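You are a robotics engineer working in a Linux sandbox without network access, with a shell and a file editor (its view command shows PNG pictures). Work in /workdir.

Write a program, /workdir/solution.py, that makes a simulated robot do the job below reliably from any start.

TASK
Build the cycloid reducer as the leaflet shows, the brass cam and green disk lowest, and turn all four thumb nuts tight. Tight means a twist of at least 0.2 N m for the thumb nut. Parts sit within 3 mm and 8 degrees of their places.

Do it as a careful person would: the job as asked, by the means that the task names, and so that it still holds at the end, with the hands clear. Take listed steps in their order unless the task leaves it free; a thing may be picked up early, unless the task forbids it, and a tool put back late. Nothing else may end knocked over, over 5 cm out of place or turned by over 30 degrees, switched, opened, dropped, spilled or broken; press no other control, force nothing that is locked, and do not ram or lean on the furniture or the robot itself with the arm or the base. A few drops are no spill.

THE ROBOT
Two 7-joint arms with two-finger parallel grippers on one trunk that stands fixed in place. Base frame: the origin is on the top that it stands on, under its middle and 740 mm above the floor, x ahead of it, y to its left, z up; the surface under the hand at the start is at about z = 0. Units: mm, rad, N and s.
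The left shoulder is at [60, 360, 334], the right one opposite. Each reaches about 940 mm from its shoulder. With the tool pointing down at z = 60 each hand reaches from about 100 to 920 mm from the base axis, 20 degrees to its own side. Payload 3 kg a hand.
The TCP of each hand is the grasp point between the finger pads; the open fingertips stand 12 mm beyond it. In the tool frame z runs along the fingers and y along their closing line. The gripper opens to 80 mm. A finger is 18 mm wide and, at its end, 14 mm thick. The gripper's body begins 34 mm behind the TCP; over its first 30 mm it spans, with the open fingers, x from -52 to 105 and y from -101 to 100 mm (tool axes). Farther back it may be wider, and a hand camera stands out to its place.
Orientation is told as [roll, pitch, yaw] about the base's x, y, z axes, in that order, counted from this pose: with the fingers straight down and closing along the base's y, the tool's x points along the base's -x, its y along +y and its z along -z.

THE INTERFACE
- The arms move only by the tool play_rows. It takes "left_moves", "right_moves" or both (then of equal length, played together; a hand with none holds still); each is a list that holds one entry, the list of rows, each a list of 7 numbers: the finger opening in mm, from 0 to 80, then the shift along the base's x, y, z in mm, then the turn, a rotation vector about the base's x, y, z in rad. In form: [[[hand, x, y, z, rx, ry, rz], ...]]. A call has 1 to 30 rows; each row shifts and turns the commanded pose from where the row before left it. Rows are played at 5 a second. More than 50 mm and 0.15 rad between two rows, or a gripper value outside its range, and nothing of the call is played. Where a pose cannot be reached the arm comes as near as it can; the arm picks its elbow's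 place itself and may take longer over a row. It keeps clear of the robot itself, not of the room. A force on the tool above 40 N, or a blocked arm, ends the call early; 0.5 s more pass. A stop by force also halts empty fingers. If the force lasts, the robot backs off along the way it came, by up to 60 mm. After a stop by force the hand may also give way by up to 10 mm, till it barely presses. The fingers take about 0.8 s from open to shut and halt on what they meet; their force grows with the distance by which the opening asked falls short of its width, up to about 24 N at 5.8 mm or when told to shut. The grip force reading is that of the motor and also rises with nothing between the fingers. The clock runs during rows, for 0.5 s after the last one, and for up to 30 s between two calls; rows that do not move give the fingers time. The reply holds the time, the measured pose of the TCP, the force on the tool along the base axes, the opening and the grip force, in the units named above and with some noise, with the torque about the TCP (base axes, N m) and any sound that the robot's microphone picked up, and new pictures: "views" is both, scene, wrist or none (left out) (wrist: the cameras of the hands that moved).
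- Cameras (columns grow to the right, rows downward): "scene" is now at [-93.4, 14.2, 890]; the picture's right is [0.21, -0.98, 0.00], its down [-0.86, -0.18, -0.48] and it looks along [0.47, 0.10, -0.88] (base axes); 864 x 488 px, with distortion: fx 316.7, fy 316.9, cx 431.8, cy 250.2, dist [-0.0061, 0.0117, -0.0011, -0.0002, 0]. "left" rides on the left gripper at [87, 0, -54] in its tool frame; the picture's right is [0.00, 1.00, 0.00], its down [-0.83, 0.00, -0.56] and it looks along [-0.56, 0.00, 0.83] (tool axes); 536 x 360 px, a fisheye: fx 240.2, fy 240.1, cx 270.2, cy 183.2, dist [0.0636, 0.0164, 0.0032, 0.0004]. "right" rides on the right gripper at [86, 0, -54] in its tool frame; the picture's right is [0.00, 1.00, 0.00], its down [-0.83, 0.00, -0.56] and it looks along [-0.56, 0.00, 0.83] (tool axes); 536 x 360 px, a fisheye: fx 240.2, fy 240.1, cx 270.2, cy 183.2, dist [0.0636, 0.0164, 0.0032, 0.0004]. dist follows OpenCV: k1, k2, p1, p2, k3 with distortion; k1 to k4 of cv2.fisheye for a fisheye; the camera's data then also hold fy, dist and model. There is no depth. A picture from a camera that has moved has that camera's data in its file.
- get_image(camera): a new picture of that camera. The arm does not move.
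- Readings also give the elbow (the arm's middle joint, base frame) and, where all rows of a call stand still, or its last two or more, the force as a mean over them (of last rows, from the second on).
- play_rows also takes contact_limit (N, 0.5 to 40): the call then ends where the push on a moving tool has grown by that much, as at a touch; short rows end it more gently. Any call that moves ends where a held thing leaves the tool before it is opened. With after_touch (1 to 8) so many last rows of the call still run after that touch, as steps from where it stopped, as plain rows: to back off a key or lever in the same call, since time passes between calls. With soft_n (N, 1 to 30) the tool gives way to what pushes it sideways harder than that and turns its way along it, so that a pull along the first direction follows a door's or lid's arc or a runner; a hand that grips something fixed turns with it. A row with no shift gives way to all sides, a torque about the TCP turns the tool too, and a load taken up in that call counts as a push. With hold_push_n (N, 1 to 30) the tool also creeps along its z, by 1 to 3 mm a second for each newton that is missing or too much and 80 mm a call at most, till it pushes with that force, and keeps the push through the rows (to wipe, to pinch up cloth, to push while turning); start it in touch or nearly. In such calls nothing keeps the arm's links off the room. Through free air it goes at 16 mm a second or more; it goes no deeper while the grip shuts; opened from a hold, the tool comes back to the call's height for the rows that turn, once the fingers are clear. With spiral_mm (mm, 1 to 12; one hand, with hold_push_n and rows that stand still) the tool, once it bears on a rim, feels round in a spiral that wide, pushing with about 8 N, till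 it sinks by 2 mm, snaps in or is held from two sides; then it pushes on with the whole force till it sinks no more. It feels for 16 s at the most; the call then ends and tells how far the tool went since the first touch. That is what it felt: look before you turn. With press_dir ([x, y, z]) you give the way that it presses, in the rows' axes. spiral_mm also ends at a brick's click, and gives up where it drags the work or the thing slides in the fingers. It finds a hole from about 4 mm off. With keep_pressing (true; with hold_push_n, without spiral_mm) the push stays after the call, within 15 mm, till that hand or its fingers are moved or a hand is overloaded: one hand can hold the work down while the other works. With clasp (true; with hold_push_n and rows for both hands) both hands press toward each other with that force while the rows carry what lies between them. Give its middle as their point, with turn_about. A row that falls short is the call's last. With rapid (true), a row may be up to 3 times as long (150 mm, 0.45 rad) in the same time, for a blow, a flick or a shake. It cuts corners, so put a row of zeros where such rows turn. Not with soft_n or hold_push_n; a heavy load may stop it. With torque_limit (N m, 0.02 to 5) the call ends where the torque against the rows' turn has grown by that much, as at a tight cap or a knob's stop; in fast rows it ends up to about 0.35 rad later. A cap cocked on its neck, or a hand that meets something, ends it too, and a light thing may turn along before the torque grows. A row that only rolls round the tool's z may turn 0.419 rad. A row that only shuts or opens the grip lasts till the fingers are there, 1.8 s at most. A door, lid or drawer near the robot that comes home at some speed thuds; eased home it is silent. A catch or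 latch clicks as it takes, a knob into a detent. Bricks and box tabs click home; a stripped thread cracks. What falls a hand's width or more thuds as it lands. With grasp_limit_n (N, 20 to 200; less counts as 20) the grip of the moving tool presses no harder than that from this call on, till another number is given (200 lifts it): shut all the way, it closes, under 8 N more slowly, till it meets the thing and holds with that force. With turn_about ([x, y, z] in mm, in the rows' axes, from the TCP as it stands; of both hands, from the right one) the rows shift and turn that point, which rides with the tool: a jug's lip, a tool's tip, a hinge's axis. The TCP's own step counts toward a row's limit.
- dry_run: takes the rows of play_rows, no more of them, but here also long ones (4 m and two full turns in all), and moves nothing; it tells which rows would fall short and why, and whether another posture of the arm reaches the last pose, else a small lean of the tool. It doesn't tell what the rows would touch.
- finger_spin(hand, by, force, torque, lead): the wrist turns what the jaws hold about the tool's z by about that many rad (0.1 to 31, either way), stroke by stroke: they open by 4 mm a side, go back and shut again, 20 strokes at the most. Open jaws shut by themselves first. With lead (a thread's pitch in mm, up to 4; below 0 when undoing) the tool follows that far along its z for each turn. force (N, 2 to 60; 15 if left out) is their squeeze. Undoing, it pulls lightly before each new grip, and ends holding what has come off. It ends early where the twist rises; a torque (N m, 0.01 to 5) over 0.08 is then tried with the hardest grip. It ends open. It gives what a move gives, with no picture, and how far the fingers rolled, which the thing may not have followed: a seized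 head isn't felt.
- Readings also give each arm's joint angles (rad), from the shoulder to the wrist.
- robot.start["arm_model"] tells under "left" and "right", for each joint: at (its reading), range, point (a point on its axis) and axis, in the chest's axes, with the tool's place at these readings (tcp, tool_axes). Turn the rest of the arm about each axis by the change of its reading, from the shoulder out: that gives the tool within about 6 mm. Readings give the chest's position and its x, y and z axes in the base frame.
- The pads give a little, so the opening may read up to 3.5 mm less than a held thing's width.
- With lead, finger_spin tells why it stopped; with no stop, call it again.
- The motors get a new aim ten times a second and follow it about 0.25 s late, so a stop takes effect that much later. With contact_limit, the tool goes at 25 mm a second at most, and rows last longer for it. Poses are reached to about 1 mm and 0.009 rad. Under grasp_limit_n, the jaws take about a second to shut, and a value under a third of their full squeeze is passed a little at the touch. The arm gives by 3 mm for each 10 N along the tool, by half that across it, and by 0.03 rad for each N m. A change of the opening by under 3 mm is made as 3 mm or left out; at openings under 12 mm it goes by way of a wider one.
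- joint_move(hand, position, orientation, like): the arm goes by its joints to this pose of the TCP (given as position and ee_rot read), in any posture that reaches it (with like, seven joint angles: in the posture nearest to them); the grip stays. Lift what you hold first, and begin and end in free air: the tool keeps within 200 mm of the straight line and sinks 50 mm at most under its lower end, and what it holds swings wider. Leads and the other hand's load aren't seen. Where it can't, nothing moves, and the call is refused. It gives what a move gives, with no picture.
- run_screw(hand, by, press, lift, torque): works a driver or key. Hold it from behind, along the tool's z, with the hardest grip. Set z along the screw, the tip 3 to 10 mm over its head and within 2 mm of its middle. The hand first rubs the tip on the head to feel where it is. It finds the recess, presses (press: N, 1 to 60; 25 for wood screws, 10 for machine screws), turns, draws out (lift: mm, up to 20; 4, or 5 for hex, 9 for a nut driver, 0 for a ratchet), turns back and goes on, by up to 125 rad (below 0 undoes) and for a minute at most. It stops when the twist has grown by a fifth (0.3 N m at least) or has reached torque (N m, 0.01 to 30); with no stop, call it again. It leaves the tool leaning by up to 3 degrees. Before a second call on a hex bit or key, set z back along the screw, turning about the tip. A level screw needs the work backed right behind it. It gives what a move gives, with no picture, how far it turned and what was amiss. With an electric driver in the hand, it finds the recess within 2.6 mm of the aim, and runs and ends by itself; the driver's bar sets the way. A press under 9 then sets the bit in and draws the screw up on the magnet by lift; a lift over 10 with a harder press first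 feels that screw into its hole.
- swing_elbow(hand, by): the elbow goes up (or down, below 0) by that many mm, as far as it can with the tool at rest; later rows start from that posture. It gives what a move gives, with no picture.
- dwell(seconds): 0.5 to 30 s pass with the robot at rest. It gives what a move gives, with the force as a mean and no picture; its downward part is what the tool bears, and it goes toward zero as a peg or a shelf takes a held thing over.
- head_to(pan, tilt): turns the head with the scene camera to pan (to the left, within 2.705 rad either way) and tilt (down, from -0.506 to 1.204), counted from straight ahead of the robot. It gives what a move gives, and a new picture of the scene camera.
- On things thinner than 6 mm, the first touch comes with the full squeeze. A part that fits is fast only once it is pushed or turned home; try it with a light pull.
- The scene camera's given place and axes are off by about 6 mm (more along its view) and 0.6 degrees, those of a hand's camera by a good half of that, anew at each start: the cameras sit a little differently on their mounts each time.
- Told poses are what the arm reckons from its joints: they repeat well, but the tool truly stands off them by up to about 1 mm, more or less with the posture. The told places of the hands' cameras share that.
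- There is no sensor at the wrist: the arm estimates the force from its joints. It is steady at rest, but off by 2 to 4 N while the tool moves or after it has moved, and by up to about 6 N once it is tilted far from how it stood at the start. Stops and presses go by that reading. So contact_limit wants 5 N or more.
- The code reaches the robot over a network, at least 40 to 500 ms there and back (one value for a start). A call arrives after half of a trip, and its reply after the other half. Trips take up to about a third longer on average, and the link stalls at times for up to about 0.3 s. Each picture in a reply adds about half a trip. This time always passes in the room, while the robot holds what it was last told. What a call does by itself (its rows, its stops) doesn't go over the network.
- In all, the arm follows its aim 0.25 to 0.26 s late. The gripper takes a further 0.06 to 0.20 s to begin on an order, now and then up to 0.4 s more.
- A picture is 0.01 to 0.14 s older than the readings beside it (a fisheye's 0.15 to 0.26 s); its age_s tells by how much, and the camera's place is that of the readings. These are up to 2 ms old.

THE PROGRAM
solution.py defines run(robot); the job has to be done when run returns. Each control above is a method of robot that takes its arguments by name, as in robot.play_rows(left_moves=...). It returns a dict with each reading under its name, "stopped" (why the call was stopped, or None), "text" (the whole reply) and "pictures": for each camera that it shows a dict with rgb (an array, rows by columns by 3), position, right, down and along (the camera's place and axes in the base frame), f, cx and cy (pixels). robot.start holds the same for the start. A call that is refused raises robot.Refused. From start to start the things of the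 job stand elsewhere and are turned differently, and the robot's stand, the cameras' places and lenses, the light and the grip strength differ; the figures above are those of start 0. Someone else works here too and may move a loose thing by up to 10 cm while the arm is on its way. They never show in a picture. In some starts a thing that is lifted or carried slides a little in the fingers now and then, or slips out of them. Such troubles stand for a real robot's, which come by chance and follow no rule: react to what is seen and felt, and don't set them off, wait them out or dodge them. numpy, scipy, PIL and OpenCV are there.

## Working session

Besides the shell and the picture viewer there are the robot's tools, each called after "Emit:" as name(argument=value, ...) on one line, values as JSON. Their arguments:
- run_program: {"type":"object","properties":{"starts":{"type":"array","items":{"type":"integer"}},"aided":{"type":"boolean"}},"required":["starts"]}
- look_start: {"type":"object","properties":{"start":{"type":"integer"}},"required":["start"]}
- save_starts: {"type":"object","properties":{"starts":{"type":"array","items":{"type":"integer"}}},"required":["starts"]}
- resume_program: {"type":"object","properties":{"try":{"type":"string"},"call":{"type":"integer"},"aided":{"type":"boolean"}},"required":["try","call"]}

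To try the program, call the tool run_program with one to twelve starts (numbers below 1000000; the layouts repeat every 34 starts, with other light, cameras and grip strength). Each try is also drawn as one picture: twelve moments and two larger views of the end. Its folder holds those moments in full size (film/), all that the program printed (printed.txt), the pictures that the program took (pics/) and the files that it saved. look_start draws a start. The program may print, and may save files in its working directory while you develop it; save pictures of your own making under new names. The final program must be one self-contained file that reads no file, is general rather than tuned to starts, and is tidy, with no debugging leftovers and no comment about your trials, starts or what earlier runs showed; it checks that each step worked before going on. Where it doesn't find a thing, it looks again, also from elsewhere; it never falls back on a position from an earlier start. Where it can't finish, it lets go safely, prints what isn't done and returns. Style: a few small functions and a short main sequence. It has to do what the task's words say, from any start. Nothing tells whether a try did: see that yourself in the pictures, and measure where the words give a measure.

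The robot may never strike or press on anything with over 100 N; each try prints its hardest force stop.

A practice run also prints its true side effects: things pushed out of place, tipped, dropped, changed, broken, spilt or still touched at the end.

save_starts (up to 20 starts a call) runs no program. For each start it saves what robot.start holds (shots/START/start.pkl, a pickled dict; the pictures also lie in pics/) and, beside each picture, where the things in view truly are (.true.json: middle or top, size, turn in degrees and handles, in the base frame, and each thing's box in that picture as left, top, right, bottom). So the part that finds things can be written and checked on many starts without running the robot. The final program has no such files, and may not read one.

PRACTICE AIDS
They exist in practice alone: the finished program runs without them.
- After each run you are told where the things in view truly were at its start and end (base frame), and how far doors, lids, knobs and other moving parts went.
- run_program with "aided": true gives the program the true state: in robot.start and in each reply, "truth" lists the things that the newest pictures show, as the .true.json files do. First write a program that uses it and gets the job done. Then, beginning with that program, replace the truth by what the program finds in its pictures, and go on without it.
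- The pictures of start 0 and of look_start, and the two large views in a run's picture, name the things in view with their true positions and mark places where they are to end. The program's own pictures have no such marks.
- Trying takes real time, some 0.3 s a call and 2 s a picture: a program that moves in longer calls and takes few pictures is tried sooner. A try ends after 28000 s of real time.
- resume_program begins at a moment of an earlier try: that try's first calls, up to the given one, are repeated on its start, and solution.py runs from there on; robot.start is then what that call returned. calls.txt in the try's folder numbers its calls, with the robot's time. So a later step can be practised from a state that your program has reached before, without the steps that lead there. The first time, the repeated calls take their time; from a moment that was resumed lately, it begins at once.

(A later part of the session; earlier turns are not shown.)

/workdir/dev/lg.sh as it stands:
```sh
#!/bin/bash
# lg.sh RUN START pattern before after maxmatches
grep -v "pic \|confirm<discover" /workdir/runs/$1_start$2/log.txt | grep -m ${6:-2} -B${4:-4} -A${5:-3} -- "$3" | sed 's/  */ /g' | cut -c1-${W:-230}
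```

```bash
cd /workdir; cat dev/p5_bench.py
```

```text
# ---------------------------------------------------------------- the bench and what lies on it

FURNITURE = Counter(["leaflet", "rack"])
PARTS = Counter(sorted(ORDER, key=lambda part: -SHAPES[part].radius))


class Bench:
    """The two hands and all that is known about the things round them."""

    def __init__(self, robot):
        self.hands = [Hand(robot, side) for side in ("left", "right")]
        self.fixed = [Thing("mast", pose())] + [Thing("arm", pose(*hand.shoulder)) for hand in self.hands]
        self.loose, self.built, self.base, self.walls = [], [], None, (np.inf, -np.inf)
        self.tried, self.refused = [], []  # ways that went wrong, and ways that the arms can't follow
        self.unfound = Counter()

    def things(self, but=None):
        return [thing for thing in self.fixed + self.loose + self.built if thing is not but]

    def room(self, but=None):
        return Room(self.things(but), self.walls)

    def missing(self):
        loads = [hand.load for hand in self.hands if hand.load]
        return FURNITURE + PARTS - Counter(thing.part for thing in self.things() + loads)

    def park(self, hand):
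        if norm(step_between(hand.goal, hand.home)) > 5:
            hand.move(*self.room().route(hand, hand.home) or [hand.home], pace=49)

    def route(self, hand, goal, *then):
        """A route to the goal, if the arm can follow it and go on through `then`. Parks the other arm first."""
        self.park(self.hands[hand is self.hands[0]])
        route = self.room().route(hand, goal)
        return route if route and hand.reaches([*route, *then]) else None

    def travel(self, hand, goal):
        hand.straighten()
        route = self.route(hand, goal)
        if not route:
            raise Failed(f"the {hand.side} hand has no way to its place")
        hand.move(*route, pace=49)
        hand.goal = pose(*step_between(goal, hand.tool)[:3] / 4) @ goal  # bleeds off errors in the commanded pose

    def look_at(self, hands, target, distance, twist):
        """A view of the target point, if one of the hands can get there."""
        room, options = self.room(), []
        for hand, lean in product(hands, (0, 0.2, -0.2, 0.4, 0.6)):
            tool = viewpoint(hand, target, distance, twist, lean)
            options.append((room.strain(hand, tool, 80) + 3 * abs(lean) + hand.goal[2, 3] / 100, hand, tool))
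        for cost, hand, tool in sorted(options, key=lambda option: option[0]):
            if cost < np.inf:
                with suppress(Failed):
                    self.travel(hand, tool)
                    return [hand.look()]
        return []

    def confirm(self, thing, views, least=0.4):
        """Tells whether the views show the thing about where it is believed to be, and corrects its pose."""
        shape, others = thing.shape, self.things(thing)
        guesses = nearby(thing.pose, 4, 1, 4 / shape.radius * bool(shape.period), 1.5 / shape.radius)
        T, match = fit(shape, best_pose(shape, guesses, views, others), views, level(shape), others, (3, 2, 1.5, 1.5))
        if match > least:
            thing.pose = T
        return match > least

    def notice(self, views):
        """Corrects the poses of the loose things that the views show well, and finds those that were moved."""
        for thing in list(self.loose):
            clear = [view for view in views if norm(view.pose[:3, 3] - thing.pose[:3, 3]) < 280
                     and view.share(thing, self.things(thing)) > 0.8]
            if clear and not self.confirm(thing, clear, 0.3):
                self.loose.remove(thing)
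        self.discover(views, FURNITURE, self.fixed, 3)
        self.discover(views, PARTS, self.loose, 1.5)

    def discover(self, views, parts, known, cell):
        """Adds those of the parts to `known` that are missing and show in the views."""
        chart = Chart(views, self.things(), cell)
        for floor, part in product((0, 8, PLATE_TOP), parts):
            kinds = [kind for kind in PAINTS if kind.endswith(part) and self.missing()[part]]
            sightings = [(score, Thing(kind, raised(T, floor + 7))) for kind in kinds
                         for score, T in chart.likely(SHAPES[kind], PAINTS[kind], floor) if score > 0.5]
            for score, thing in sorted(sightings, key=lambda sighting: -sighting[0]):
                larger = [other for other in self.things() if other.shape.radius > min(thing.shape.radius, 60)]
                thing.pose[2, 3] = max(other.floor(thing.pose) for other in larger)
                if (self.missing()[part] and abs(thing.pose[2, 3] - floor) < 9 and apart(thing.pose, self.base) < 650
                        and not any(other.clashes(thing) for other in self.things())
                        and self.confirm(thing, best_views(views, thing, self.things()), max(0.3, 1.02 - score))):
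                    known.append(thing)

    def search(self, part):
        """Looks for things that have gone missing, first below the hand that worked last, then all over the table."""
        if not any(thing.part == part for thing in self.loose):
            del self.unfound[part]
        last = min((hand.goal[:3, 3] for hand in self.hands), key=lambda place: place[2]) * (1, 1, 0)
        spots = grid((100, 300, 480), self.base[1, 3] + np.linspace(-540, 540, 7), [0])
        for spot, twist in product([last, *sorted(spots, key=lambda spot: norm(spot - last))], (0.8, -0.8)):
            for view in self.look_at(self.hands, spot, 280, twist) if self.missing() - self.unfound else []:
                self.notice([view])
        self.unfound = self.missing()


# The left hand's places for a first look round (x, y, yaw, pitch); the right hand's mirror them.
OUTLOOKS = [(440, 400, 1.0, 0.1), (400, 400, 1.57, 0.15), (315, 360, 0, 0.59), (215, 40, -1.25, 0.59),
            (440, 110, 0, 0.4), (440, 360, 0, 0.35)]


def look_round(bench, height):
    views = []
    for hand, (x, y, yaw, pitch) in product(bench.hands, OUTLOOKS):
        side = np.sign(hand.shoulder[1])
        with suppress(Failed):
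            bench.travel(hand, above(hand, pose(x, side * y, 0, side * yaw, pitch) @ DOWN, height))
            views.append(hand.look())
    return views


def measure_base(bench, guess):
    """Goes round the base with each hand, which also calibrates its camera; gives the views."""
    bench.fixed.append(Thing("base", guess))
    try:
        rounds = [sum((bench.look_at([hand], guess[:3, 3] + (0, 0, 85), 165, twist) for twist in (-1.8, -0.6, 0.6, 1.8)), [])
                  for hand in bench.hands[::-1]]
        A, B = (calibrate(hand, views, guess) for hand, views in zip(bench.hands[::-1], rounds))
    finally:
        bench.fixed.pop()
    bench.base = best_of(SHAFT, BASE.equivalents(A @ motion(step_of(inv(A) @ B) / 2)), sum(rounds, []))
    bench.fixed.append(Thing("base", bench.base))
    return sum(rounds, [])


def survey(bench):
    """Finds the walls, the base and all that lies on the table."""
    views = []
    for height in (205, 250, 300):
        views += look_round(bench, height)
        chart = Chart(views, bench.things(), 3)
        far_edge, right_edge = chart.table_edges()
        bench.walls = far_edge + 30, right_edge - 100
        for _, guess in chart.likely(BASE, GREY)[:1]:
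            with suppress(Failed):
                return bench.notice(views + measure_base(bench, guess))
    raise Stuck("the base was not found")


# ---------------------------------------------------------------- choosing how to take and place a part

Way = namedtuple("Way", "cost hand tool pose")  # pose: that of the part while the hand is at `tool`
Plan = namedtuple("Plan", "cost picks ends")


def by_cost(ways):
    return sorted(ways, key=lambda way: way.cost)


def count_alike(way, others):
    return sum(other.hand is way.hand and norm(step_between(way.tool, other.tool) * (1, 1, 1, 60, 60, 60)) < 12
               for other in others)


def ways_to(bench, room, hand, held, poses, width, rise):
    """The hand's ways of being at one of the poses with a part that has the pose `held` in the tool frame."""
    ways = [Way(room.strain(hand, T @ inv(held), width, rise), hand, T @ inv(held), T) for T in poses]
    return by_cost(way._replace(cost=way.cost + 10 * count_alike(way, bench.tried)) for way in ways if way.cost < np.inf)


def seatings(bench, room, hand, part, held):
    """The ways of bringing a held part to one of its free seats."""
    seat = SEATS[part]
    free = [bench.base @ place for place in seat.places
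            if not any(thing.part == part and apart(thing.pose, bench.base @ place) < 10 for thing in bench.built)]
    poses = [raised(T, seat.drop) for place in free for T in SHAPES[part].equivalents(place)]
    return ways_to(bench, room, hand, held, poses, seat.opening, seat.free + 12 - seat.drop)


def plans_for(bench, thing, grip, direct):
    """Plans for taking a thing with a grip; if `direct`, only those after which it can be seated as it is held."""
    room, plans = bench.room(thing), []
    for hand, site, pitch in product(bench.hands, grip.sites, grip.pitches):
        held = hold(thing.kind, site, pitch, grip.depth)
        picks = ways_to(bench, room, hand, held, thing.shape.equivalents(thing.pose), grip.opening, 10)
        ends = seatings(bench, room, hand, thing.part, held @ thing.shape.turn) if picks and direct else []
        if ends or picks and not direct:
            cost = 6 * abs(pitch) + hand.goal[2, 3] / 400 + sum(way.cost for way in picks[:1] + ends[:1])
            plans.append(Plan(cost, picks, ends))
    return by_cost(plans)


def choose(bench, ways, hover):
    """The first of the ways that the robot finds itself able to come down to from the height `hover`."""
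    for way in ways:
        if not count_alike(way, bench.refused):
            if bench.route(way.hand, above(way.hand, way.tool, hover), way.tool):
                return way
            bench.refused.append(way)
    return None


def resting(load):
    """What the load is once it is set down, upright if at all possible, and its pose then in the tool frame."""
    leans = [pose(pitch=pitch) @ DOWN for pitch in np.arange(-0.52, 1.06, 0.01)]
    kind, lean = load.part, max(leans, key=lambda T: (T @ load.pose)[2, 2])
    T = lean @ load.pose
    middle, yaw = T[:3, 3], yaw_of(T)
    if kind == "roller" and T[2, 2] < cos(0.3):
        kind, lean = "lying roller", min(leans, key=lambda T: abs((T @ load.pose)[2, 2]) + 0.1 * abs(T[0, 2]))
        T = lean @ load.pose @ pose(z=ROLLER.height / 2)
        middle, yaw = T[:3, 3], np.arctan2(T[1, 2], T[0, 2])
    return kind, inv(lean) @ pose(*middle[:2], apply(lean, load.points)[:, 2].min(), yaw)


def free_spots(bench, radius):
    """Roomy places on the table, well apart from each other, first those that both arms reach with ease."""
    spots = grid(np.arange(200, 521, 20), bench.base[1, 3] + np.arange(-400, 401, 20))
    space = cKDTree(bench.room().points[:, :2]).query(spots)[0] - radius
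    reach = np.array([norm(spots - hand.shoulder, axis=1) for hand in bench.hands])
    cost = np.maximum(0, np.maximum(350 - reach, reach - 600)).sum(0) / 10 - np.minimum(space, 50)
    chosen = []
    for k in np.argsort(cost):
        if space[k] > 10 and all(norm(spots[k] - spot) > 70 for spot in chosen):
            chosen.append(spots[k])
    return chosen[:12]


# ---------------------------------------------------------------- the steps

def fetch(bench, part):
    """Takes a part of this kind, if it can in a way that suits its seat, else in any way, else one that is in the way."""
    wanted = sorted((thing for thing in bench.loose if thing.part == part),
                    key=lambda thing: (thing.kind == part, apart(thing.pose, bench.base)))
    if not wanted:
        raise Stuck(f"the {part} was not found")
    gaps = {thing: apart(thing.pose, wanted[0].pose) - thing.shape.radius for thing in bench.loose if thing.part != part}
    around_it = sorted((thing for thing in gaps if gaps[thing] < 130), key=gaps.get)
    for thing, grip, direct in ([(thing, GRIPS[thing.kind][0], True) for thing in wanted]
                                + [(thing, grip, False) for thing in wanted + around_it for grip in GRIPS[thing.kind]]):
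        for plan in plans_for(bench, thing, grip, direct):
            pick = choose(bench, plan.picks, 100)
            if pick and (not direct or choose(bench, plan.ends, 35)):
                bench.tried.append(pick)
                thing.pose = pick.pose
                grasp(bench, pick.hand, thing, grip, inv(pick.tool) @ pick.pose)
                return bench.tried.pop().hand
    raise Stuck(f"the {part} cannot be reached")


def grasp(bench, hand, thing, grip, held):
    """Closes in on the thing, looking twice on the way, grips it and lifts it off."""
    hand.aim = grip.opening
    bench.travel(hand, above(hand, thing.pose @ inv(held), 100))
    far = hand.look()
    bench.notice([far])
    if thing not in bench.loose or bench.room(thing).strain(hand, thing.pose @ inv(held), grip.opening, 10) == np.inf:
        raise Failed(f"the {thing.kind} is not quite where it was")
    hand.move(above(hand, thing.pose @ inv(held), 35))
    near = hand.look()
    if not (bench.confirm(thing, [near]) and bench.confirm(thing, [far, near])):
        bench.loose.remove(thing)
        raise Failed(f"the {thing.kind} is gone")
    tool = thing.pose @ inv(held)
    hand.move(above(hand, tool, 22), pace=12)
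    hand.feel_to(tool, 12, 10)
    if hand.tool[2, 3] < tool[2, 3] + 2:
        hand.grip(0)
    if not abs(hand.width - grip.width + 0.7) < 2.5:
        hand.grip(grip.opening)
        hand.move(above(hand, hand.goal, 25), pace=12)
        raise Failed(f"the {thing.kind} was missed")
    bench.loose.remove(thing)
    hand.load, hand.load_views = Thing(thing.part, inv(hand.tool) @ thing.pose @ thing.shape.turn), []
    hand.move(raised(hand.goal, 10), above(hand, hand.goal, 35), pace=12)
    inspect(hand)


def inspect(hand):
    """Looks how the load sits in the fingers; gives the view and how far that is from what was believed."""
    load, view = hand.load, hand.look()
    shape, views = load.shape, [view.in_hand()]
    spread = 1, 1, 0.5, 0.02, 0.02, 1.5 / shape.radius if shape.period else 0.001
    T, match = fit(shape, load.pose, views, spread)
    if match < 0.75:
        shifts = np.linspace(-10, 10, 21)
        slides = [pose(x, 0, z, pitch=pitch) @ T for x, z, pitch in grid(shifts, shifts, np.linspace(-0.35, 0.35, 15))]
        slid, slid_match = fit(shape, best_pose(shape, slides, views, blur=1.5), views, spread)
        if slid_match > match + 0.08:
            T, hand.load_views = slid, []
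    if load.part in KEYED:
        hand.load_views += views
        turned = best_of(shape, [T @ pose(yaw=yaw) for yaw in shape.turns(1.2 / shape.radius)], hand.load_views)
        T = fit(shape, turned if abs(yaw_of(inv(T) @ turned)) > 4 / shape.radius else T, views, spread)[0]
    change, load.pose = step_of(inv(load.pose) @ T), T
    return view, norm(change * (1, 1, 1, 30, 30, 30))


def true_seat(bench, hand, view, place):
    """The seat as this view shows it: the arm's errors differ with its posture, and the flange has some play."""
    others = bench.built + [Thing(hand.load.kind, view.tool @ hand.load.pose)]
    base, match = fit(BASE, bench.base, [view], (2, 2, 2, 0.002, 0.002, 0.01), others)
    place = base @ inv(bench.base) @ place
    if hand.load.part == "bearing":
        flange = others.pop(-2)
        found, match = fit(flange.shape, base @ inv(bench.base) @ flange.pose, [view], (2, 2, 0.3, 0.002, 0.002, 0.001), others)
        place[:2, 3] = found[:2, 3] if match > 0.4 else place[:2, 3]
    return place


def insert(bench, hand):
    """Brings the load to a free seat and lets it go there; tells whether it went in."""
    seat = SEATS[hand.load.part]
    for _ in range(4):
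        way = choose(bench, seatings(bench, bench.room(), hand, hand.load.part, hand.load.pose), 35)
        if way is None:
            return False
        place = raised(way.pose, -seat.drop)
        bench.travel(hand, raised(place, seat.free + 12) @ inv(hand.load.pose))
        view, change = inspect(hand)
        if change > 4:
            continue
        aim = true_seat(bench, hand, view, place)
        over, down = (raised(aim, height) @ inv(hand.load.pose) for height in (seat.free, seat.drop))
        hand.move(over, pace=6)
        hand.feel_to(down, 4, 8)
        if hand.tool[2, 3] > down[2, 3] + 2:
            hand.press_in(10)
        if hand.tool[2, 3] < down[2, 3] + 2:
            return check_seat(bench, hand, let_go(hand, seat.opening, hand.load.kind, place), aim)
        bench.tried.append(way)
        hand.move(raised(hand.goal, over[2, 3] - hand.goal[2, 3]), pace=10)
    return False


def let_go(hand, opening, kind, T):
    hand.load = None
    hand.grip(opening)
    hand.move(raised(hand.goal, 20), above(hand, hand.goal, 45), pace=15)
    return Thing(kind, T)


def check_seat(bench, hand, thing, aim):
    """Looks whether the thing sits right down on its seat; if it sits higher, it counts as loose."""
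    views, others = [hand.look()], bench.things()
    T = best_of(thing.shape, [raised(aim, z) for z in range(0, SEATS[thing.part].free, 3)], views, others)
    T, match = fit(thing.shape, T, views, (1, 1, 2, 0.02, 0.02, 0.03), others)
    if match > 0.4 and norm(step_between(aim, T)[:3]) < 3:
        bench.built.append(thing)
        return True
    if match > 0.4:
        bench.loose.append(Thing(thing.kind, T))
    raise Failed(f"the {thing.kind} is not on its seat")


def put_aside(bench, hand):
    """Sets the load down on a free spot, if possible so that it can be taken from there straight to its seat."""
    kind, held = resting(hand.load)
    room, opening = bench.room(), hand.width + 11
    turned = [[pose(*spot, 0, yaw) for yaw in np.arange(0, 2 * pi, 0.3)] for spot in free_spots(bench, SHAPES[kind].radius)]
    ways = [way for poses in turned for way in ways_to(bench, room, hand, held, poses, opening, 10)[:6:2]]
    for direct, way in product((True, False), ways):
        if plans_for(bench, Thing(kind, way.pose), GRIPS[kind][0], direct) and choose(bench, [way], 35):
            bench.travel(hand, above(hand, way.tool, 35))
            hand.move(raised(way.tool, 10), pace=12)
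            hand.feel_to(raised(way.tool, -1), 4, 8)
            if hand.tool[2, 3] > way.tool[2, 3] + 3:
                bench.tried.append(way)
                raise Failed("the spot is not free")
            return bench.loose.append(let_go(hand, opening, kind, way.pose))
    raise Stuck(f"there is no room to set the {kind} down")


def install(bench, part):
    """Gets one more part of this kind onto its seat, or else one step nearer to it; tells which."""
    hand = next((hand for hand in bench.hands if hand.load), None)
    if hand is None:
        bench.search(part)
        hand = fetch(bench, part)
    if hand.load.part == part and insert(bench, hand):
        return True
    put_aside(bench, hand)
    return False


def tighten(bench, nut):
    """Runs a nut down its stud and turns it tight; tells whether it is felt to be tight and seen to be down."""
    grip, room = GRIPS["nut"][0], bench.room(nut)
    held = hold("nut", pose(), 0, grip.depth)
    sweeps = {hand: [from_polar(hand, *polar(hand, nut.pose @ inv(held))[:3], twist) for twist in np.linspace(-0.3, -2.6, 9)]
              for hand in bench.hands}
    hand = min(sweeps, key=lambda hand: sum(min(room.strain(hand, T, grip.opening), 99) for T in sweeps[hand]))
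    hand.aim = grip.opening
    bench.travel(hand, above(hand, sweeps[hand][0], 35))
    locate_nut(bench, hand, nut)
    tool = pose(*nut.pose[:3, 3] - (sweeps[hand][0] @ held)[:3, 3]) @ sweeps[hand][0]
    hand.move(raised(tool, 22), pace=12)
    hand.feel_to(tool, 6, 10)
    lowest, tight = tool[2, 3] - (nut.pose[2, 3] - NUT_DOWN) - 1.5, False
    for _ in range(6):
        angle = 2 * pi * (hand.goal[2, 3] - lowest) / NUT_PITCH
        tight = tight or angle > 1 and hand.spin(min(31, angle), 1.25 * TIGHT)
    tight = hand.spin(0.5, 1.6 * TIGHT) or tight or hand.spin(0.5, 1.1 * TIGHT)
    hand.move(raised(hand.goal, 20), above(hand, hand.goal, 45), pace=15)
    locate_nut(bench, hand, nut)
    return tight and nut.pose[2, 3] < NUT_DOWN + 2


def locate_nut(bench, hand, nut):
    """Looks how far down its stud a nut is."""
    views, others = [hand.look()], bench.things(nut)
    poses = [raised(nut.pose, z - nut.pose[2, 3]) @ pose(yaw=yaw)
             for z in np.arange(NUT_DOWN - 1, NUT_START + 3, 0.75) for yaw in nut.shape.turns(0.1)]
    nut.pose, match = fit(nut.shape, best_pose(nut.shape, poses, views, others), views, (0.5, 0.5, 1, 0.001, 0.001, 0.1), others)


def persist(bench, step, what, goes):
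    """Has so many goes at a step, each from what is then seen and felt; tells whether it was done."""
    bench.tried.clear()
    for _ in range(goes):
        bench.refused.clear()
        try:
            if step(bench, what):
                return True
        except Failed as mishap:
            print(f"Trying again: {mishap}.")
    return False


def withdraw(bench):
    """Sets down what is still held and takes both hands out of the way."""
    for hand in sorted(bench.hands, key=lambda hand: not hand.load):
        with suppress(Failed, Stuck):
            if hand.load:
                put_aside(bench, hand)
        with suppress(Failed):
            if hand.load:
                hand.feel_to(raised(hand.goal, -hand.goal[2, 3]), 6, 8)
                let_go(hand, hand.width + 11, hand.load.kind, hand.tool @ hand.load.pose)
        with suppress(Failed):
            bench.park(hand)


def run(robot):
    bench = Bench(robot)
    try:
        survey(bench)
        for part in ORDER:
            if not persist(bench, install, part, 14):
                raise Stuck(f"the {part} did not go in")
        slack = [nut for nut in bench.built[-4:] if not persist(bench, tighten, nut, 3)]
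        print(f"Not done: {len(slack)} of the nuts did not come tight." if slack else "The reducer is built and tight.")
    except Stuck as trouble:
        print(f"Not done: {trouble}. Still to fit: {', '.join(ORDER[len(bench.built):])}. No nut is tight yet.")
    finally:
        withdraw(bench)
```

```bash
cd /workdir; cat dev/p2_vision.py; cat dev/dbg.py dev/off.py
```

```text
# ---------------------------------------------------------------- fitting shapes to pictures

def camera_pose(picture):
    T = np.eye(4)
    T[:3] = np.column_stack([picture[key] for key in ("right", "down", "along", "position")])
    return T


def slope_products(tones):
    """The products xx, xy and yy of the image's slopes, summed over the colours."""
    dx, dy = (cv2.Sobel(tones, cv2.CV_32F, *d, scale=0.125) for d in ((1, 0), (0, 1)))
    return cv2.merge([cv2.transform(a * b, np.ones((1, 3))) for a, b in ((dx, dx), (dx, dy), (dy, dy))])


def painted(rgb, paint):
    """Where the colours lie within the paint's range."""
    hue, saturation, brightness = cv2.split(cv2.cvtColor(np.maximum(rgb, 0), cv2.COLOR_RGB2HSV))
    return (((hue - paint[0]) % 360 <= paint[1] - paint[0]) & (paint[2] <= saturation) & (saturation <= paint[3])
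            & (paint[4] <= brightness) & (brightness <= paint[5]))


class View:
    """A picture and its camera; for a hand camera also the hand, its pose and its opening."""

    def __init__(self, picture, hand=None):
        self.picture, self.hand, self.told = picture, hand, camera_pose(picture)
        self.rgb = np.array(picture["rgb"], np.float32)
        self.rgb *= np.clip(110 / np.median(np.r_[self.rgb[painted(self.rgb, TABLE), 0], 110]), 0.6, 1.6)
        self.tones = np.sqrt(self.rgb + 8)
        self.slopes = slope_products(self.tones)
        if hand:
            self.tool, self.width = self.told @ inv(hand.told_mount), hand.width

    @property
    def pose(self):
        return self.tool @ self.hand.mount if self.hand else self.told

    def in_hand(self):
        """This view with the tool frame in place of the robot's."""
        view = copy(self)
        view.tool = np.eye(4)
        return view

    def project(self, points):
        p, k = self.picture, self.picture["dist"]
        x, y, z = np.moveaxis(apply(inv(self.pose), points), -1, 0)
        off_axis = np.hypot(x, y) + 1e-9
        if p["model"] == "fisheye":
            angle = np.arctan2(off_axis, z)
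            scale = angle * np.polyval([*k[::-1], 1], angle ** 2) / off_axis
        else:
            z = np.maximum(z, 1.0)
            scale = np.polyval([k[1], k[0], 1], (off_axis / z) ** 2) / z
        return np.stack([p["f"] * x * scale + p["cx"], p["fy"] * y * scale + p["cy"]], -1)

    def shows(self, points, things=()):
        """Which points lie in the picture, hidden neither by the hand nor by the things."""
        uv, (rows, columns) = self.project(points), self.rgb.shape[:2]
        seen = ((uv > 4) & (uv < (columns - 5, rows - 5))).all(1)
        if self.hand:
            seen &= norm(uv - (self.picture["cx"], self.picture["cy"]), axis=1) < 0.52 * columns
            eye = self.hand.mount[:3, 3]
            rays = apply(inv(self.tool), points) - eye + 1e-9
            for low, high in hand_boxes(self.width)[:5]:
                a, b = (low - 0.7 - eye) / rays, (high + 0.7 - eye) / rays
                enter = np.minimum(a, b).max(1)
                seen &= ~((enter < np.maximum(a, b).min(1)) & (enter > 0) & (enter < 1))
        for thing in things:
            near = seen & (norm(points - thing.pose[:3, 3], axis=1) < thing.shape.radius + 2.5 * thing.shape.height)
            if near.any():
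                seen[near] = ~self.hidden(points[near], thing.shape, thing.pose)
        return seen

    def share(self, thing, others):
        """The share of the thing that lies open to this view."""
        return self.shows(thing.points[::1 + len(thing.shape.surface) // 60], others).mean()

    def hidden(self, points, shape, T):
        return shape.hides(apply(inv(T), points), apply(inv(T), self.pose[:3, 3]))

    def edges(self, shape, T, others=()):
        """The shape's visible edge points and tangents, in its own frame."""
        points, tangents = shape.edges(apply(inv(T), self.pose[:3, 3]))
        seen = self.shows(apply(T, points), others) & ~self.hidden(apply(T, points), shape, T)
        return points[seen], tangents[seen]

    def normals(self, points, tangents, T):
        uv = self.project(apply(T, points))
        along = self.project(apply(T, points + 0.05 * tangents)) - uv
        return uv, along[:, ::-1] * (1, -1) / (norm(along, axis=1, keepdims=True) + 1e-9)


def sample(image, uv):
    uv = np.asarray(uv, np.float32)
    return cv2.remap(image, uv[..., 0], uv[..., 1], cv2.INTER_LINEAR)


def nearest_edges(view, uv, normal, reach):
    """For each point the offset (pixels) along its normal to the likeliest edge, and that edge's contrast."""
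    offsets = np.arange(-reach - 1.5, reach + 1.6, 0.5)
    lines = uv[:, None] + offsets[:, None] * normal[:, None]
    along = (normal[:, ::-1] * (1, -1))[:, None]
    profile = sum(sample(view.tones, lines + k * along) for k in (-1, 0, 1)) / 3
    contrast = norm(profile[:, 2:] - profile[:, :-2], axis=-1)
    before, here, after = contrast[:, :-2], contrast[:, 1:-1], contrast[:, 2:]
    merit = (here > before) * (here >= after) * np.sqrt(here) * np.exp(-0.5 * (offsets[2:-2] / reach) ** 2)
    best = np.arange(len(uv)), merit.argmax(1)
    a, b, c = before[best], here[best], after[best]
    return offsets[2:-2][best[1]] + 0.25 * (a - c) / np.minimum(a - 2 * b + c, -1e-6), b * (merit[best] > 0)


def edge_terms(view, points, tangents, T, reach):
    """Normal equations for the step of T that lays the edges on the picture's, and which edges match already."""
    if len(points) == 0:
        return np.zeros((6, 6)), np.zeros(6), np.zeros(0, bool)
    uv, normal = view.normals(points, tangents, T)
    offset, contrast = nearest_edges(view, uv, normal, reach)
    slope = np.stack([((view.project(apply(T, points + d)) - uv) * normal).sum(1) for d in np.eye(3) * 0.01], 1) / 0.01
    jacobian = np.c_[slope, np.cross(points, slope)]
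    weight = np.clip(contrast - 0.2, 0, 1) / (1 + (offset / (0.4 * reach)) ** 2) ** 2
    return jacobian.T @ (jacobian * weight[:, None]), jacobian.T @ (weight * offset), \
        (abs(offset) < 0.9) & (contrast > 0.3)


def fit(shape, guess, views, spread, others=(), reaches=(4, 3, 2, 1.5, 1.5)):
    """The pose near guess (within spread: three shifts, three turns) that fits the views, and the matching share."""
    T, stiffness = guess, 1 / np.square(spread)
    for reach in reaches:
        terms = [edge_terms(view, *view.edges(shape, T, others), T, reach) for view in views]
        pull = sum(t[1] for t in terms) - stiffness * step_of(inv(guess) @ T)
        T = T @ motion(np.linalg.solve(sum(t[0] for t in terms) + np.diag(stiffness), pull))
    matches = np.concatenate([t[2] for t in terms])
    return T, matches.sum() / max(len(matches), 25)


def edge_support(view, points, tangents, poses, blur):
    """For each of the poses, how strongly the picture shows edges where these would lie (0 to 1)."""
    if len(points) == 0:
        return np.zeros(len(poses))
    tensor = cv2.GaussianBlur(view.slopes, (0, 0), blur)
    thin = 1 + len(points) // 400
    points, tangents, poses = points[::thin], tangents[::thin], np.asarray(poses)
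    uv, ahead = (view.project(p @ poses[:, :3, :3].transpose(0, 2, 1) + poses[:, None, :3, 3])
                 for p in (points, points + 0.05 * tangents))
    tx, ty = np.moveaxis(ahead - uv, -1, 0)
    xx, xy, yy = np.moveaxis(sample(tensor, uv), -1, 0)
    across = (xx * ty * ty - 2 * xy * tx * ty + yy * tx * tx) / (tx * tx + ty * ty + 1e-12)
    return ((2 * across - xx - yy) / (xx + yy + 0.15)).mean(1)


def best_pose(shape, poses, views, others=(), blur=1.0):
    """Of poses that lie close together, the one whose edges the views support most."""
    middle = poses[len(poses) // 2]
    support = sum(edge_support(view, *view.edges(shape, middle, others), poses, blur) for view in views)
    return poses[int(np.argmax(support))]


def best_of(shape, poses, views, others=()):
    """Of poses in which different edges show, the one whose edges the views support most."""
    def support(T, view):
        points, tangents = view.edges(shape, T, others)
        return edge_support(view, points, tangents, [T], 0.8)[0] * len(points)
    return max(poses, key=lambda T: sum(support(T, view) for view in views))


def nearby(T, shift, shift_step, turn=0.0, turn_step=1.0):
    """Poses round T: shifted along its x and y, turned about its z."""
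    shifts, turns = (np.linspace(-a, a, 2 * int(round(a / b)) + 1) for a, b in ((shift, shift_step), (turn, turn_step)))
    return [T @ pose(x, y, 0, yaw) for x, y, yaw in grid(shifts, shifts, turns)]


def pad_edges(width):
    """Points and tangents of the finger pads' clear edges, in the tool frame."""
    corners = np.array([(8.9, 0.5, 10.3), (8.9, 9.2, 10.3), (8.9, 9.4, -4.7), (8.9, 8.2, -4.9), (-8.9, 8.4, -4.7),
                        (-8.9, 0.3, -4.6)]) + (0, width / 2, 0)
    shares = np.linspace(0.15, 0.85, 12)[:, None]
    sides = [(corners[k] * (1, s, 1), corners[k + 1] * (1, s, 1)) for k in (0, 1, 3, 4) for s in (1, -1)]
    return (np.vstack([a + shares * (b - a) for a, b in sides]),
            np.vstack([np.tile((b - a) / norm(b - a), (len(shares), 1)) for a, b in sides]))


# ---------------------------------------------------------------- finding things on the table

class Chart:
    """Pictures laid on level planes over the table, the nearest one counting most."""

    def __init__(self, views, things, cell):
        self.views, self.things, self.cell, self.planes = views, things, cell, {}
        eyes = np.array([view.pose[:2, 3] for view in views])
        corners = np.clip([eyes.min(0) - 500, eyes.max(0) + 500], (-30, -900), (850, 900)).T
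        self.xs, self.ys = (a + cell * np.arange((b - a) / cell // 5 * 5) for a, b in corners)

    def plane(self, z):
        """The colours at this height, and the edges there as cosine and sine of their doubled direction."""
        if z not in self.planes:
            xs, ys, size = self.xs[2::5], self.ys[2::5], (len(self.ys), len(self.xs))
            points, total = grid(xs, ys, [z]), np.full((*size[::-1], 6), 1e-9, np.float32)
            for view in self.views:
                distance = norm(points - view.pose[:3, 3], axis=1)
                weight = (distance < 2.1 * view.pose[2, 3]) * (300 / np.maximum(distance, 250)) ** 4
                weight[weight > 0] *= view.shows(points[weight > 0], self.things)
                weight = cv2.GaussianBlur(np.float32(weight).reshape(len(xs), -1), (3, 3), 0.5) ** 2 / (weight.max() + 1e-9)
                tones = sample(view.tones, cv2.resize(np.float32(view.project(points)).reshape(len(xs), -1, 2), size))
                yy, xy, xx = cv2.split(cv2.GaussianBlur(slope_products(tones), (0, 0), 0.8))
                layers = cv2.merge([tones, (xx - yy) / (xx + yy + 0.08), 2 * xy / (xx + yy + 0.08), np.ones_like(xx)])
                total += cv2.resize(weight, size)[..., None] * layers
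            total /= total[..., 5:]
            self.planes[z] = total[..., :3] ** 2 - 8, total[..., 3], total[..., 4]
        return self.planes[z]

    def likely(self, shape, paint, floor=0):
        """Scores and poses at which the outline and the paint of the shape's face show, the likeliest first."""
        (colours, cosines, sines), figure = self.plane(round((floor + shape.face.top) / 3) * 3), shape.face.figure
        inside, half, scores = np.float32(painted(colours, paint)), int(shape.radius / self.cell) + 2, []
        offsets, yaws = self.cell * grid(*[np.arange(-half, half + 1)] * 2), shape.turns(3 / shape.radius)
        for yaw in yaws:
            turn = pose(yaw=yaw)[:2, :2]
            xy, normal = (part @ turn.T for part in outline(figure, shape.radius)[:2])
            kernels = np.zeros((3, 2 * half + 1, 2 * half + 1), np.float32)
            np.add.at(kernels[:2], (slice(None), *(np.round(xy / self.cell).astype(int) + half).T),
                      np.array([normal[:, 0] ** 2 - normal[:, 1] ** 2, 2 * normal.prod(1)]) / len(xy))
            kernels[2].flat = unit(figure(*(offsets @ turn).T) < -1) ** 2
            a, b, share = (cv2.filter2D(image, -1, kernel, borderType=cv2.BORDER_CONSTANT)
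                           for image, kernel in zip((cosines, sines, inside), kernels))
            scores.append((a + b) * share)
        score, turns = np.max(scores, 0), np.argmax(scores, 0)
        peaks = sorted(np.argwhere((score == maximum_filter(score, 9)) & (score > 0.2)), key=lambda at: -score[tuple(at)])
        return [(score[i, j], pose(self.xs[i], self.ys[j], 0, yaws[turns[i, j]])) for i, j in peaks]

    def table_edges(self):
        """The x of the table's far edge and the y of its right edge."""
        patches = label(cv2.blur(np.float32(painted(self.plane(6)[0], TABLE)), (7, 7)) > 0.8)[0]
        i, j = np.nonzero(patches == 1 + np.bincount(patches.ravel())[1:].argmax())
        return self.xs[i.max()] + 3 * self.cell, self.ys[j.min()] - 3 * self.cell


def level(shape):
    """How far a guess of a pose on the table may be off."""
    return 5, 5, 0.05, 0.001, 0.001, 0.1 if shape.period else 0.001


def best_views(views, thing, others, count=3):
    """The nearest views that show most of the thing."""
    merit = [view.share(thing, others) / norm(view.pose[:3, 3] - thing.pose[:3, 3]) for view in views]
    return [views[k] for k in np.argsort(merit)[::-1][:count] if merit[k] >= 0.5 * max(merit)]


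# ---- development logging
import sys as _sys, time as _time
np.set_printoptions(precision=1,suppress=True,linewidth=200,sign=' ')
S6=np.array((1,1,1,57.3,57.3,57.3))
_log=open('log.txt','w'); _print=print; _calls=[0]
def log(*a): _print(*a,file=_log,flush=True)
def print(*a): log('!!',*a); _print(*a)
def _who(k=2): return _sys._getframe(k).f_code.co_name
def _name(shape): return next((k for k,s in SHAPES.items() if s is shape),'BASE' if shape is BASE else '?')
_fit=fit
def fit(shape,guess,views,*a,**k):
    T,m=_fit(shape,guess,views,*a,**k); w=_who()
    if w=='confirm': w+='<'+_who(3)
    if (w!='confirm<notice' or m<.55) and w!='calibrate': log(f'    fit {w} {_name(shape)} {m:.2f}',step_of(inv(guess)@T)*S6,'at',T[:3,3])
    return T,m
_best_of=best_of
def best_of(shape,poses,*a,**k):
    T=_best_of(shape,poses,*a,**k); log(f'    best_of {_who()} {_name(shape)} {[i for i,p in enumerate(poses) if p is T]}/{len(poses)}'); return T
def _wrap(name,show=lambda *a:''):
    f=globals()[name]
    def g(*a,**k):
        log(f'  > {name}',show(*a,**k),f'call {_calls[0]}'); t=_time.process_time(); r=f(*a,**k)
        if _time.process_time()-t>25: log(f'  < {name} cpu {_time.process_time()-t:.0f}')
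        return r
    globals()[name]=g
import pickle as _pk
def _dump(b):
    T=lambda ts:[(t.kind,t.pose) for t in ts]
    H=[{k:(T([v])[0] if k=='load' and v else v) for k,v in h.__dict__.items() if k not in ('robot','reading','load_views')} for h in b.hands]
    _pk.dump((T(b.fixed),T(b.loose),b.base,b.walls,T(b.built),H),open(f'state_{_calls[0]:04d}.pkl','wb')); return ''
def _restore(robot,data):
    fx,lo,base,walls,bu,H=_pk.loads(data); b=Bench.__new__(Bench); T=lambda ts:[Thing(*t) for t in ts]
    b.fixed,b.loose,b.built,b.base,b.walls,b.tried,b.refused,b.hands,b.unfound=T(fx),T(lo),T(bu),base,walls,[],[],[],Counter()
    r=robot.dwell(seconds=.5)
    for d in H:
        h=Hand.__new__(Hand); h.__dict__.update(d); h.robot,h.reading,h.load_views=robot,r,[]; h.load=h.load and Thing(*h.load); b.hands.append(h)
    return b
_wrap('install',lambda b,p:p.upper()+_dump(b)); _wrap('put_aside'); _wrap('survey'); _wrap('tighten',lambda b,n,*a:str(n.pose[:3,3])+_dump(b))
_wrap('grasp',lambda b,h,t,g,held:f'{h.side} {t.kind} {t.pose[:3,3]} polar {polar(h,t.pose@inv(held))*(1,57.3,1,57.3,57.3,57.3)}')
def _state(h): return f"{h.side[0]} {np.array(h.read('position'))} F {np.array(h.read('contact_force'))} w {h.width} el {norm(h.read('elbow')-arm_line(h,h.tool)[0][-1]):.0f} {(h.reading['stopped'] or '')[-110:]}"
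def _method(name,show):
    f=getattr(Hand,name)
    def g(h,*a,**k):
        try: r=f(h,*a,**k)
        except Failed: log(f'    {name} FAILED <{_who()}',_state(h)); raise
        s=show(h,r,*a,**k)
        if s is not None: log(f'    {name}',s,_state(h))
        return r
    setattr(Hand,name,g)
_method('feel_to',lambda h,r,g,*a:step_between(g,h.tool)*S6); _method('press_in',lambda *a:''); _method('grip',lambda h,r,w:None if w else '')
_method('spin',lambda h,r,*a:f"{a} rolled {h.reading['fingers rolled']} twist {polar(h,h.tool)[3]:.2f}"); _method('move',lambda *a,**k:None)
_method('reaches',lambda h,r,p:None if r else f'NO {_who(4)} {p[-1][:3,3]} '+h.robot.last_dry[h.robot.last_dry.find('fall short'):][:120])
class _Robot:
    def __init__(s,r): s._r=r; s.start=r.start; s.Refused=r.Refused
    def __getattr__(s,n):
        def g(**k):
            _calls[0]+=1; r=getattr(s._r,n)(**k)
            if n=='dry_run': s.last_dry=r['text']
            if n=='joint_move': log('    joint_move',k['hand'],r[k['hand']+'_joint angles'],r['stopped'])
            if 'sound' in r or 'thud' in r.get('text','') or 'crack' in r.get('text',''): log('    SOUND',r.get('sound'))
            for c in r.get('pictures',{}): log(f'    pic {_calls[0]} {c}')
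            return r
        return g
_run=run
def run(robot):
    import traceback
    try: globals().get('main',_run)(_Robot(robot))
    except Exception: print(traceback.format_exc())
    _print('calls',_calls[0],'cpu',round(_time.process_time()))
def _resume(robot):
    bench=_restore(robot,STATE); globals()['Bench']=lambda r:bench; globals()['survey']=lambda b:None
    rest=ORDER[len(bench.built):]; _all=list(ORDER)
    class _O(list):
        def __iter__(s): return iter(rest)
    globals()['ORDER']=_O(_all); _run(robot)
# offline helpers: exec the library, rebuild Views from saved runs
import pickle,sys,glob,json,time
exec(''.join(open(f).read() for f in sorted(glob.glob('/workdir/dev/p[0-9]_*.py'))))
np.set_printoptions(precision=2,suppress=True,linewidth=170)
def loadpic(p):
    c=json.load(open(p.replace('.png','.json'))); c['rgb']=cv2.imread(p)[:,:,::-1].copy(); return c
class FakeRobot:
    def __init__(s,n): s.start=pickle.load(open(f'/workdir/shots/{n}/start.pkl','rb'))
def mkview(p,h,w=80):
    h.reading=dict(h.reading); h.reading[h.side+'_gripper_width']=w; return View(loadpic(p),h)
def overlay(v,items,k=3,box=None,gain=1.3,others=()):
    im=cv2.resize(np.clip(v.rgb*gain,0,255).astype('uint8'),None,fx=k,fy=k,interpolation=cv2.INTER_CUBIC)
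    for shape,T in items:
        P,_=v.edges(shape,T,others)
        for u in v.project(apply(T,P)): cv2.circle(im,tuple(np.round((u+.5)*k-.5).astype(int)),0 if k<4 else 1,(255,0,255),-1)
    if box: im=im[box[1]*k:box[3]*k,box[0]*k:box[2]*k]
    return np.ascontiguousarray(im[:,:,::-1])
def state(run):
    return eval([l for f in glob.glob(f'/workdir/runs/{run}*/**/*.txt',recursive=True) for l in open(f) if l.startswith('STATE')][-1][6:])
def strength(v,shape,T,others=()):
    P,t=v.edges(shape,T,others)
    uv,n=v.normals(P,t,T)
    c=norm(sample(v.tones,(uv+.6*n)[None])-sample(v.tones,(uv-.6*n)[None]),axis=-1)[0]
    return np.sqrt(c).mean()
def tune(make,x0,steps,cases,rounds=4):
    # cases: (view,T,spread,others); coordinate search on shape parameters, refitting poses
    x=np.array(x0,float); steps=np.array(steps,float); Ts=[c[1] for c in cases]
    f=lambda x:np.mean([strength(c[0],sh,T,c[3]) for sh in [make(*map(float,x))] for c,T in zip(cases,Ts)])
    for r in range(rounds):
        Ts=[fit(make(*map(float,x)),T,[c[0]],c[2],c[3],reaches=(2,1.5,1.5))[0] for c,T in zip(cases,Ts)]
        for i in range(len(x)):
            ds=np.linspace(-2,2,7)*steps[i]; vals=[f(x+np.eye(len(x))[i]*d) for d in ds]
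            x[i]+=ds[np.argmax(vals)]
        steps*=.6; print(x,round(max(vals),3))
    return x,Ts
def zoom(v,shape,T,half,k,others=(),dots=True,gain=1.3):
    u=v.project(apply(T,np.array([0,0,shape.height/2]))).astype(int); u=np.clip(u,half,np.array(v.rgb.shape[1::-1])-half)
    return overlay(v,[(shape,T)] if dots else [],k,(u[0]-half,u[1]-half,u[0]+half,u[1]+half),gain,others)
def load_run(n,run='030'):
    d=glob.glob(f'/workdir/runs/{run}_start{n}')[0]; S=eval(open(d+'/state.txt').read()[6:]); r=FakeRobot(n%34)
    hands=[Hand(r,'left'),Hand(r,'right')]; views=[]
    for h,m,b in zip(hands,S['mount'],S['base']):
        h.mount,h.base=np.array(m),np.array(b)
        views.append([mkview(f,h) for f in sorted(glob.glob(f'{d}/pics/*_{h.side}.png')) if '/000_' not in f])
    return hands,views
def truths(n):
    out=[]
    for f in sorted(glob.glob(f'/workdir/shots/{n}/pics/*.true.json')):
        for t in json.load(open(f))['things']:
            if not any(t['centre']==o['centre'] for o in out): out.append(t)
    return out
L12=[1,18,2,3,6,7,10,13,14,20,24,33]
def load_bench(n):
    B=Bench(FakeRobot(n%34)); fx,lo,B.base,B.walls=pickle.load(open(f'/workdir/dev/bench/bench{n}.pkl','rb'))[:4]; B.fixed=[Thing(*x) for x in fx]; B.loose=[Thing(*x) for x in lo]
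    for h in B.hands: h.goal=h.home
    return B
def load_state(run,call=None):
    d=glob.glob(f'/workdir/runs/{run}')[0]; n=int(d.split('start')[-1])
    fs=sorted(glob.glob(d+'/state_*.pkl')); f=fs[0] if call is None else f'{d}/state_{call:04d}.pkl'
    fx,lo,base,walls,bu,H=pickle.load(open(f,'rb')); B=Bench(FakeRobot(n%34)); T=lambda ts:[Thing(*t) for t in ts]
    B.fixed,B.loose,B.built,B.base,B.walls=T(fx),T(lo),T(bu),base,walls
    for h,x in zip(B.hands,H): h.__dict__.update(x); h.load=h.load and Thing(*h.load)
    B.files=[f for f in sorted(glob.glob(d+'/pics/*.png')) if '/000_' not in f]
    B.view=lambda f,w=80:mkview(f if isinstance(f,str) else glob.glob(f'{d}/pics/{f:03d}_*.png')[0],B.hands['right' in (f if isinstance(f,str) else glob.glob(f'{d}/pics/{f:03d}_*.png')[0])],w)
    return B
```

```bash
cd /workdir; ls runs | grep 037; for s in 0 1 10 13 18 25 4 8; do echo "== $s"; cat runs/037_start$s/printed.txt | sort | uniq -c | sort -rn | head -8 | cut -c1-250; done
```

```text
037_start0
037_start1
037_start10
037_start13
037_start18
037_start25
037_start4
037_start8
== 0
     14 Trying again: the left hand did not get to its place.
      1 calls 469 cpu 98
      1 Trying again: the roller is gone.
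      1 Trying again: the right hand did not get to its place.
      1 Not done: the bearing did not go in. Still to fit: bearing, cover, nut, nut, nut, nut. No nut is tight yet.
== 1
     10 Trying again: the left hand did not get to its place.
      6 Trying again: the right hand did not get to its place.
      3 Trying again: the roller is not quite where it was.
      1 calls 297 cpu 115
      1 Trying again: the roller is gone.
      1 Not done: the roller did not go in. Still to fit: roller, roller, roller, brass cam, green disk, steel cam, yellow disk, flange, bearing, cover, nut, nut, nut, nut. No nut is tight yet.
== 10
      3 Trying again: the roller is gone.
      1 calls 316 cpu 185
      1 Trying again: the roller is not quite where it was.
      1 Trying again: the left hand did not get to its place.
      1 Not done: the roller cannot be reached. Still to fit: roller, brass cam, green disk, steel cam, yellow disk, flange, bearing, cover, nut, nut, nut, nut. No nut is tight yet.
== 13
     14 Trying again: the left hand did not get to its place.
      1 calls 163 cpu 78
      1 Trying again: the roller is not on its seat.
      1 Trying again: the right hand did not get to its place.
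      1 Not done: the roller did not go in. Still to fit: roller, roller, roller, roller, roller, roller, roller, brass cam, green disk, steel cam, yellow disk, flange, bearing, cover, nut, nut, nut, nut. No nut is tight yet.
== 18
      2 Trying again: the roller is not on its seat.
      1 calls 323 cpu 143
      1 Trying again: the roller is gone.
      1 Not done: the roller cannot be reached. Still to fit: roller, brass cam, green disk, steel cam, yellow disk, flange, bearing, cover, nut, nut, nut, nut. No nut is tight yet.
== 25
     14 Trying again: the left hand did not get to its place.
      1 calls 329 cpu 119
      1 Not done: the brass cam did not go in. Still to fit: brass cam, green disk, steel cam, yellow disk, flange, bearing, cover, nut, nut, nut, nut. No nut is tight yet.
== 4
      1 calls 557 cpu 122
      1 Trying again: the cover is gone.
      1 The reducer is built and tight.
== 8
      3 Trying again: the roller was missed.
      2 Trying again: the roller is not quite where it was.
      1 calls 874 cpu 194
      1 Trying again: the roller is not on its seat.
      1 Trying again: the roller is gone.
      1 The reducer is built and tight.
```

```bash
cd /workdir; dev/lg.sh 037 0 "FAILED" 8 3 3
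```

```text
 best_of check_seat roller [0]/9
 fit check_seat roller 0.89 [ 0.8 -0. 0.2 -0. -0.6 -0.3] at [ 309.4 92.4 78.3]
 > install ROLLER call 87
 > grasp right roller [ 186.5 184.8 0. ] polar [558.8 77. 21.9 -99.5 -11.7 -8.3] call 91
 joint_move right [-0.22, -0.579, 0.145, 2.039, 0.079, 1.677, -0.091] None
 fit confirm<grasp roller 0.08 [-0.1 -0.7 -0. 0. 0. 0. ] at [ 184. 184. 0.]
!! Trying again: the roller is gone.
 > install ROLLER call 98
 move FAILED <straighten r [ 184.7 185. 208.2] F [-0.1 0.5 -0.5] w 31.6 el 86 
 move FAILED <straighten r [ 184.7 185. 208.1] F [-0.2 0.5 -0.6] w 31.6 el 86 
 move FAILED <straighten r [ 184.7 185. 208.1] F [-0.2 0.4 -0.5] w 31.6 el 86 
 move FAILED <straighten r [ 184.7 185. 208.1] F [ 0. 0.5 -0.4] w 31.6 el 86 
 > grasp left roller [ 202.3 67.2 0. ] polar [326.3 -64.2 21.9 7.9 8.6 11.4] call 108
 fit confirm<grasp roller 0.87 [ 0.9 0.2 -0. -0. -0. -0. ] at [ 202.2 65.6 0. ]
```

```bash
cd /workdir; dev/lg.sh 037 0 "left hand did not" 16 6 1; echo; echo ==== 1; dev/lg.sh 037 1 "FAILED" 4 1 6
```

```text
 fit inspect flange 0.82 [ 0. -0. -0. -0. -0. -0.1] at [ 0.4 -0.5 44.1]
 fit true_seat BASE 0.70 [ 0.1 0.6 -0.2 -0. -0. 0.1] at [310.2 150.1 -0.3]
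 feel_to [ 0.1 -0.1 0.3 0. 0.1 -0.3] r [ 310. 150.4 124.1] F [-0.2 -0.1 -2.1] w 39.4 el 7 
 best_of check_seat flange [0]/8
 fit check_seat flange 0.79 [ 0.2 0. 0.1 -0.4 0.2 0.2] at [ 310.2 150.3 79.8]
 > install BEARING call 419
 reaches NO choose [ 90.6 -168.3 16.8] fall short: row 19, 20, 21 (row 19: the arm would meet the other arm; short by 17.0 mm and 0.035 rad; another posture of l [ 420.7 360. 559.7] F [ 0.8 -0.6 -0.5] w 42.5 el 103 
 > grasp left bearing [ 90.6 -167.2 -0. ] polar [529.1 -86.6 16.8 64.1 -4.7 13.5] call 423
 joint_move left [-0.25, -0.579, 0.166, 2.033, 0.091, 1.681, -0.103] None
 fit confirm<grasp bearing 0.78 [-0.5 0.1 -0. 0. 0. -0. ] at [ 90.5 -166.1 -0. ]
 fit confirm<grasp bearing 0.77 [-0.7 -0. -0. 0. 0. 0. ] at [ 90.6 -166.3 -0. ]
 feel_to [-0.3 0.1 0.2 0. -0.1 -0. ] l [ 90.7 -167.2 17. ] F [ 0.5 -0.6 0.4] w 65.3 el 130 
 grip l [ 90.8 -167.2 16.9] F [ 0.5 -0.7 0.4] w 50.7 el 130 
 fit inspect bearing 0.59 [-0.2 -0. -0.9 0.7 0.3 -0. ] at [-3.3 0.1 17.5]
 fit inspect bearing 0.83 [-0.4 -0. 0.4 0. 0.6 -0. ] at [-3.7 0. 18. ]
 move FAILED <straighten l [ 90.8 -166.9 188.5] F [ 0.9 -0.2 -1.3] w 50.7 el 89 
!! Trying again: the left hand did not get to its place.
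 > install BEARING call 437
 move FAILED <straighten l [ 90.7 -166.8 188.5] F [ 1. -0.1 -1.2] w 50.7 el 89 
!! Trying again: the left hand did not get to its place.
 > install BEARING call 439
 move FAILED <straighten l [ 90.7 -166.9 188.5] F [ 1. -0.1 -1.3] w 50.7 el 89 
!! Trying again: the left hand did not get to its place.

==== 1
 best_of measure_base ? [0]/4
 < survey cpu 40
 > install ROLLER call 65
 > grasp left roller [ 263.6 119.2 8.1] polar [316.8 -50. 30.9 5. 18.4 22. ] call 67
 move FAILED <grasp l [ 263.1 117.5 85.6] F [-0.1 1.1 2. ] w 30.7 el 21 ol passed its limit at 50 N (the readings are from after the stop); the commanded pose is now the measured one
!! Trying again: the left hand did not get to its place.
 > install ROLLER call 71
 > grasp left roller [ 263.6 119.2 8.1] polar [317. -50. 31. 5. 25.8 30.7] call 73
 move FAILED <grasp l [ 264.9 116.7 82.7] F [-0.5 0.6 5.1] w 30.7 el 38 ol passed its limit at 40 N (the readings are from after the stop); the commanded pose is now the measured one
!! Trying again: the left hand did not get to its place.
 > install ROLLER call 77
 > grasp left roller [ 263.6 119.2 8.1] polar [317.2 -50.1 30.6 5.1 33.1 39.5] call 79
 move FAILED <grasp l [ 263.8 116.8 81.4] F [-0.4 0.2 1.8] w 30.7 el 56 ol passed its limit at 40 N (the readings are from after the stop); the commanded pose is now the measured one
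!! Trying again: the left hand did not get to its place.
--
 > grasp left roller [ 263.9 119. 8.1] polar [316.4 -49.9 29.9 4.9 9.2 11. ] call 85
 fit confirm<grasp roller 0.00 [ 0. 0. 0. 0. -0. -0.] at [ 259.9 123. 8.1]
!! Trying again: the roller is gone.
 > install ROLLER call 90
 move FAILED <travel l [ 263.8 118.1 85.8] F [ 0.5 2. 1.2] w 30.7 el 6 ol passed its limit at 40 N (the readings are from after the stop); the commanded pose is now the measured one
 move FAILED <travel l [ 263.7 117.6 87.2] F [-0.2 1.2 1.1] w 30.7 el 5 ol passed its limit at 40 N (the readings are from after the stop); the commanded pose is now the measured one
 > grasp right roller [ 396. 163.1 0. ] polar [621.7 57.3 20. 32.7 -0. -0. ] call 100
--
 press_in r [ 220.4 239.8 97.9] F [ 0.7 -0.3 1.5] w 17.2 el 7 2 (right hand): it sank and bears again, or is held from two sides; the commanded pose is now the measured one
 best_of check_seat roller [0]/9
 fit check_seat roller 0.89 [-0.3 -0.4 0.5 0.2 -0.4 -0. ] at [ 220.8 239.9 78.2]
 > install ROLLER call 227
 move FAILED <park r [ 463.2 -216.3 452. ] F [ 0.3 0.2 -0.4] w 25.2 el 66 8 (right hand): the arm was blocked (forearm on something outside); the commanded pose is now the measured one
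!! Trying again: the right hand did not get to its place.
```

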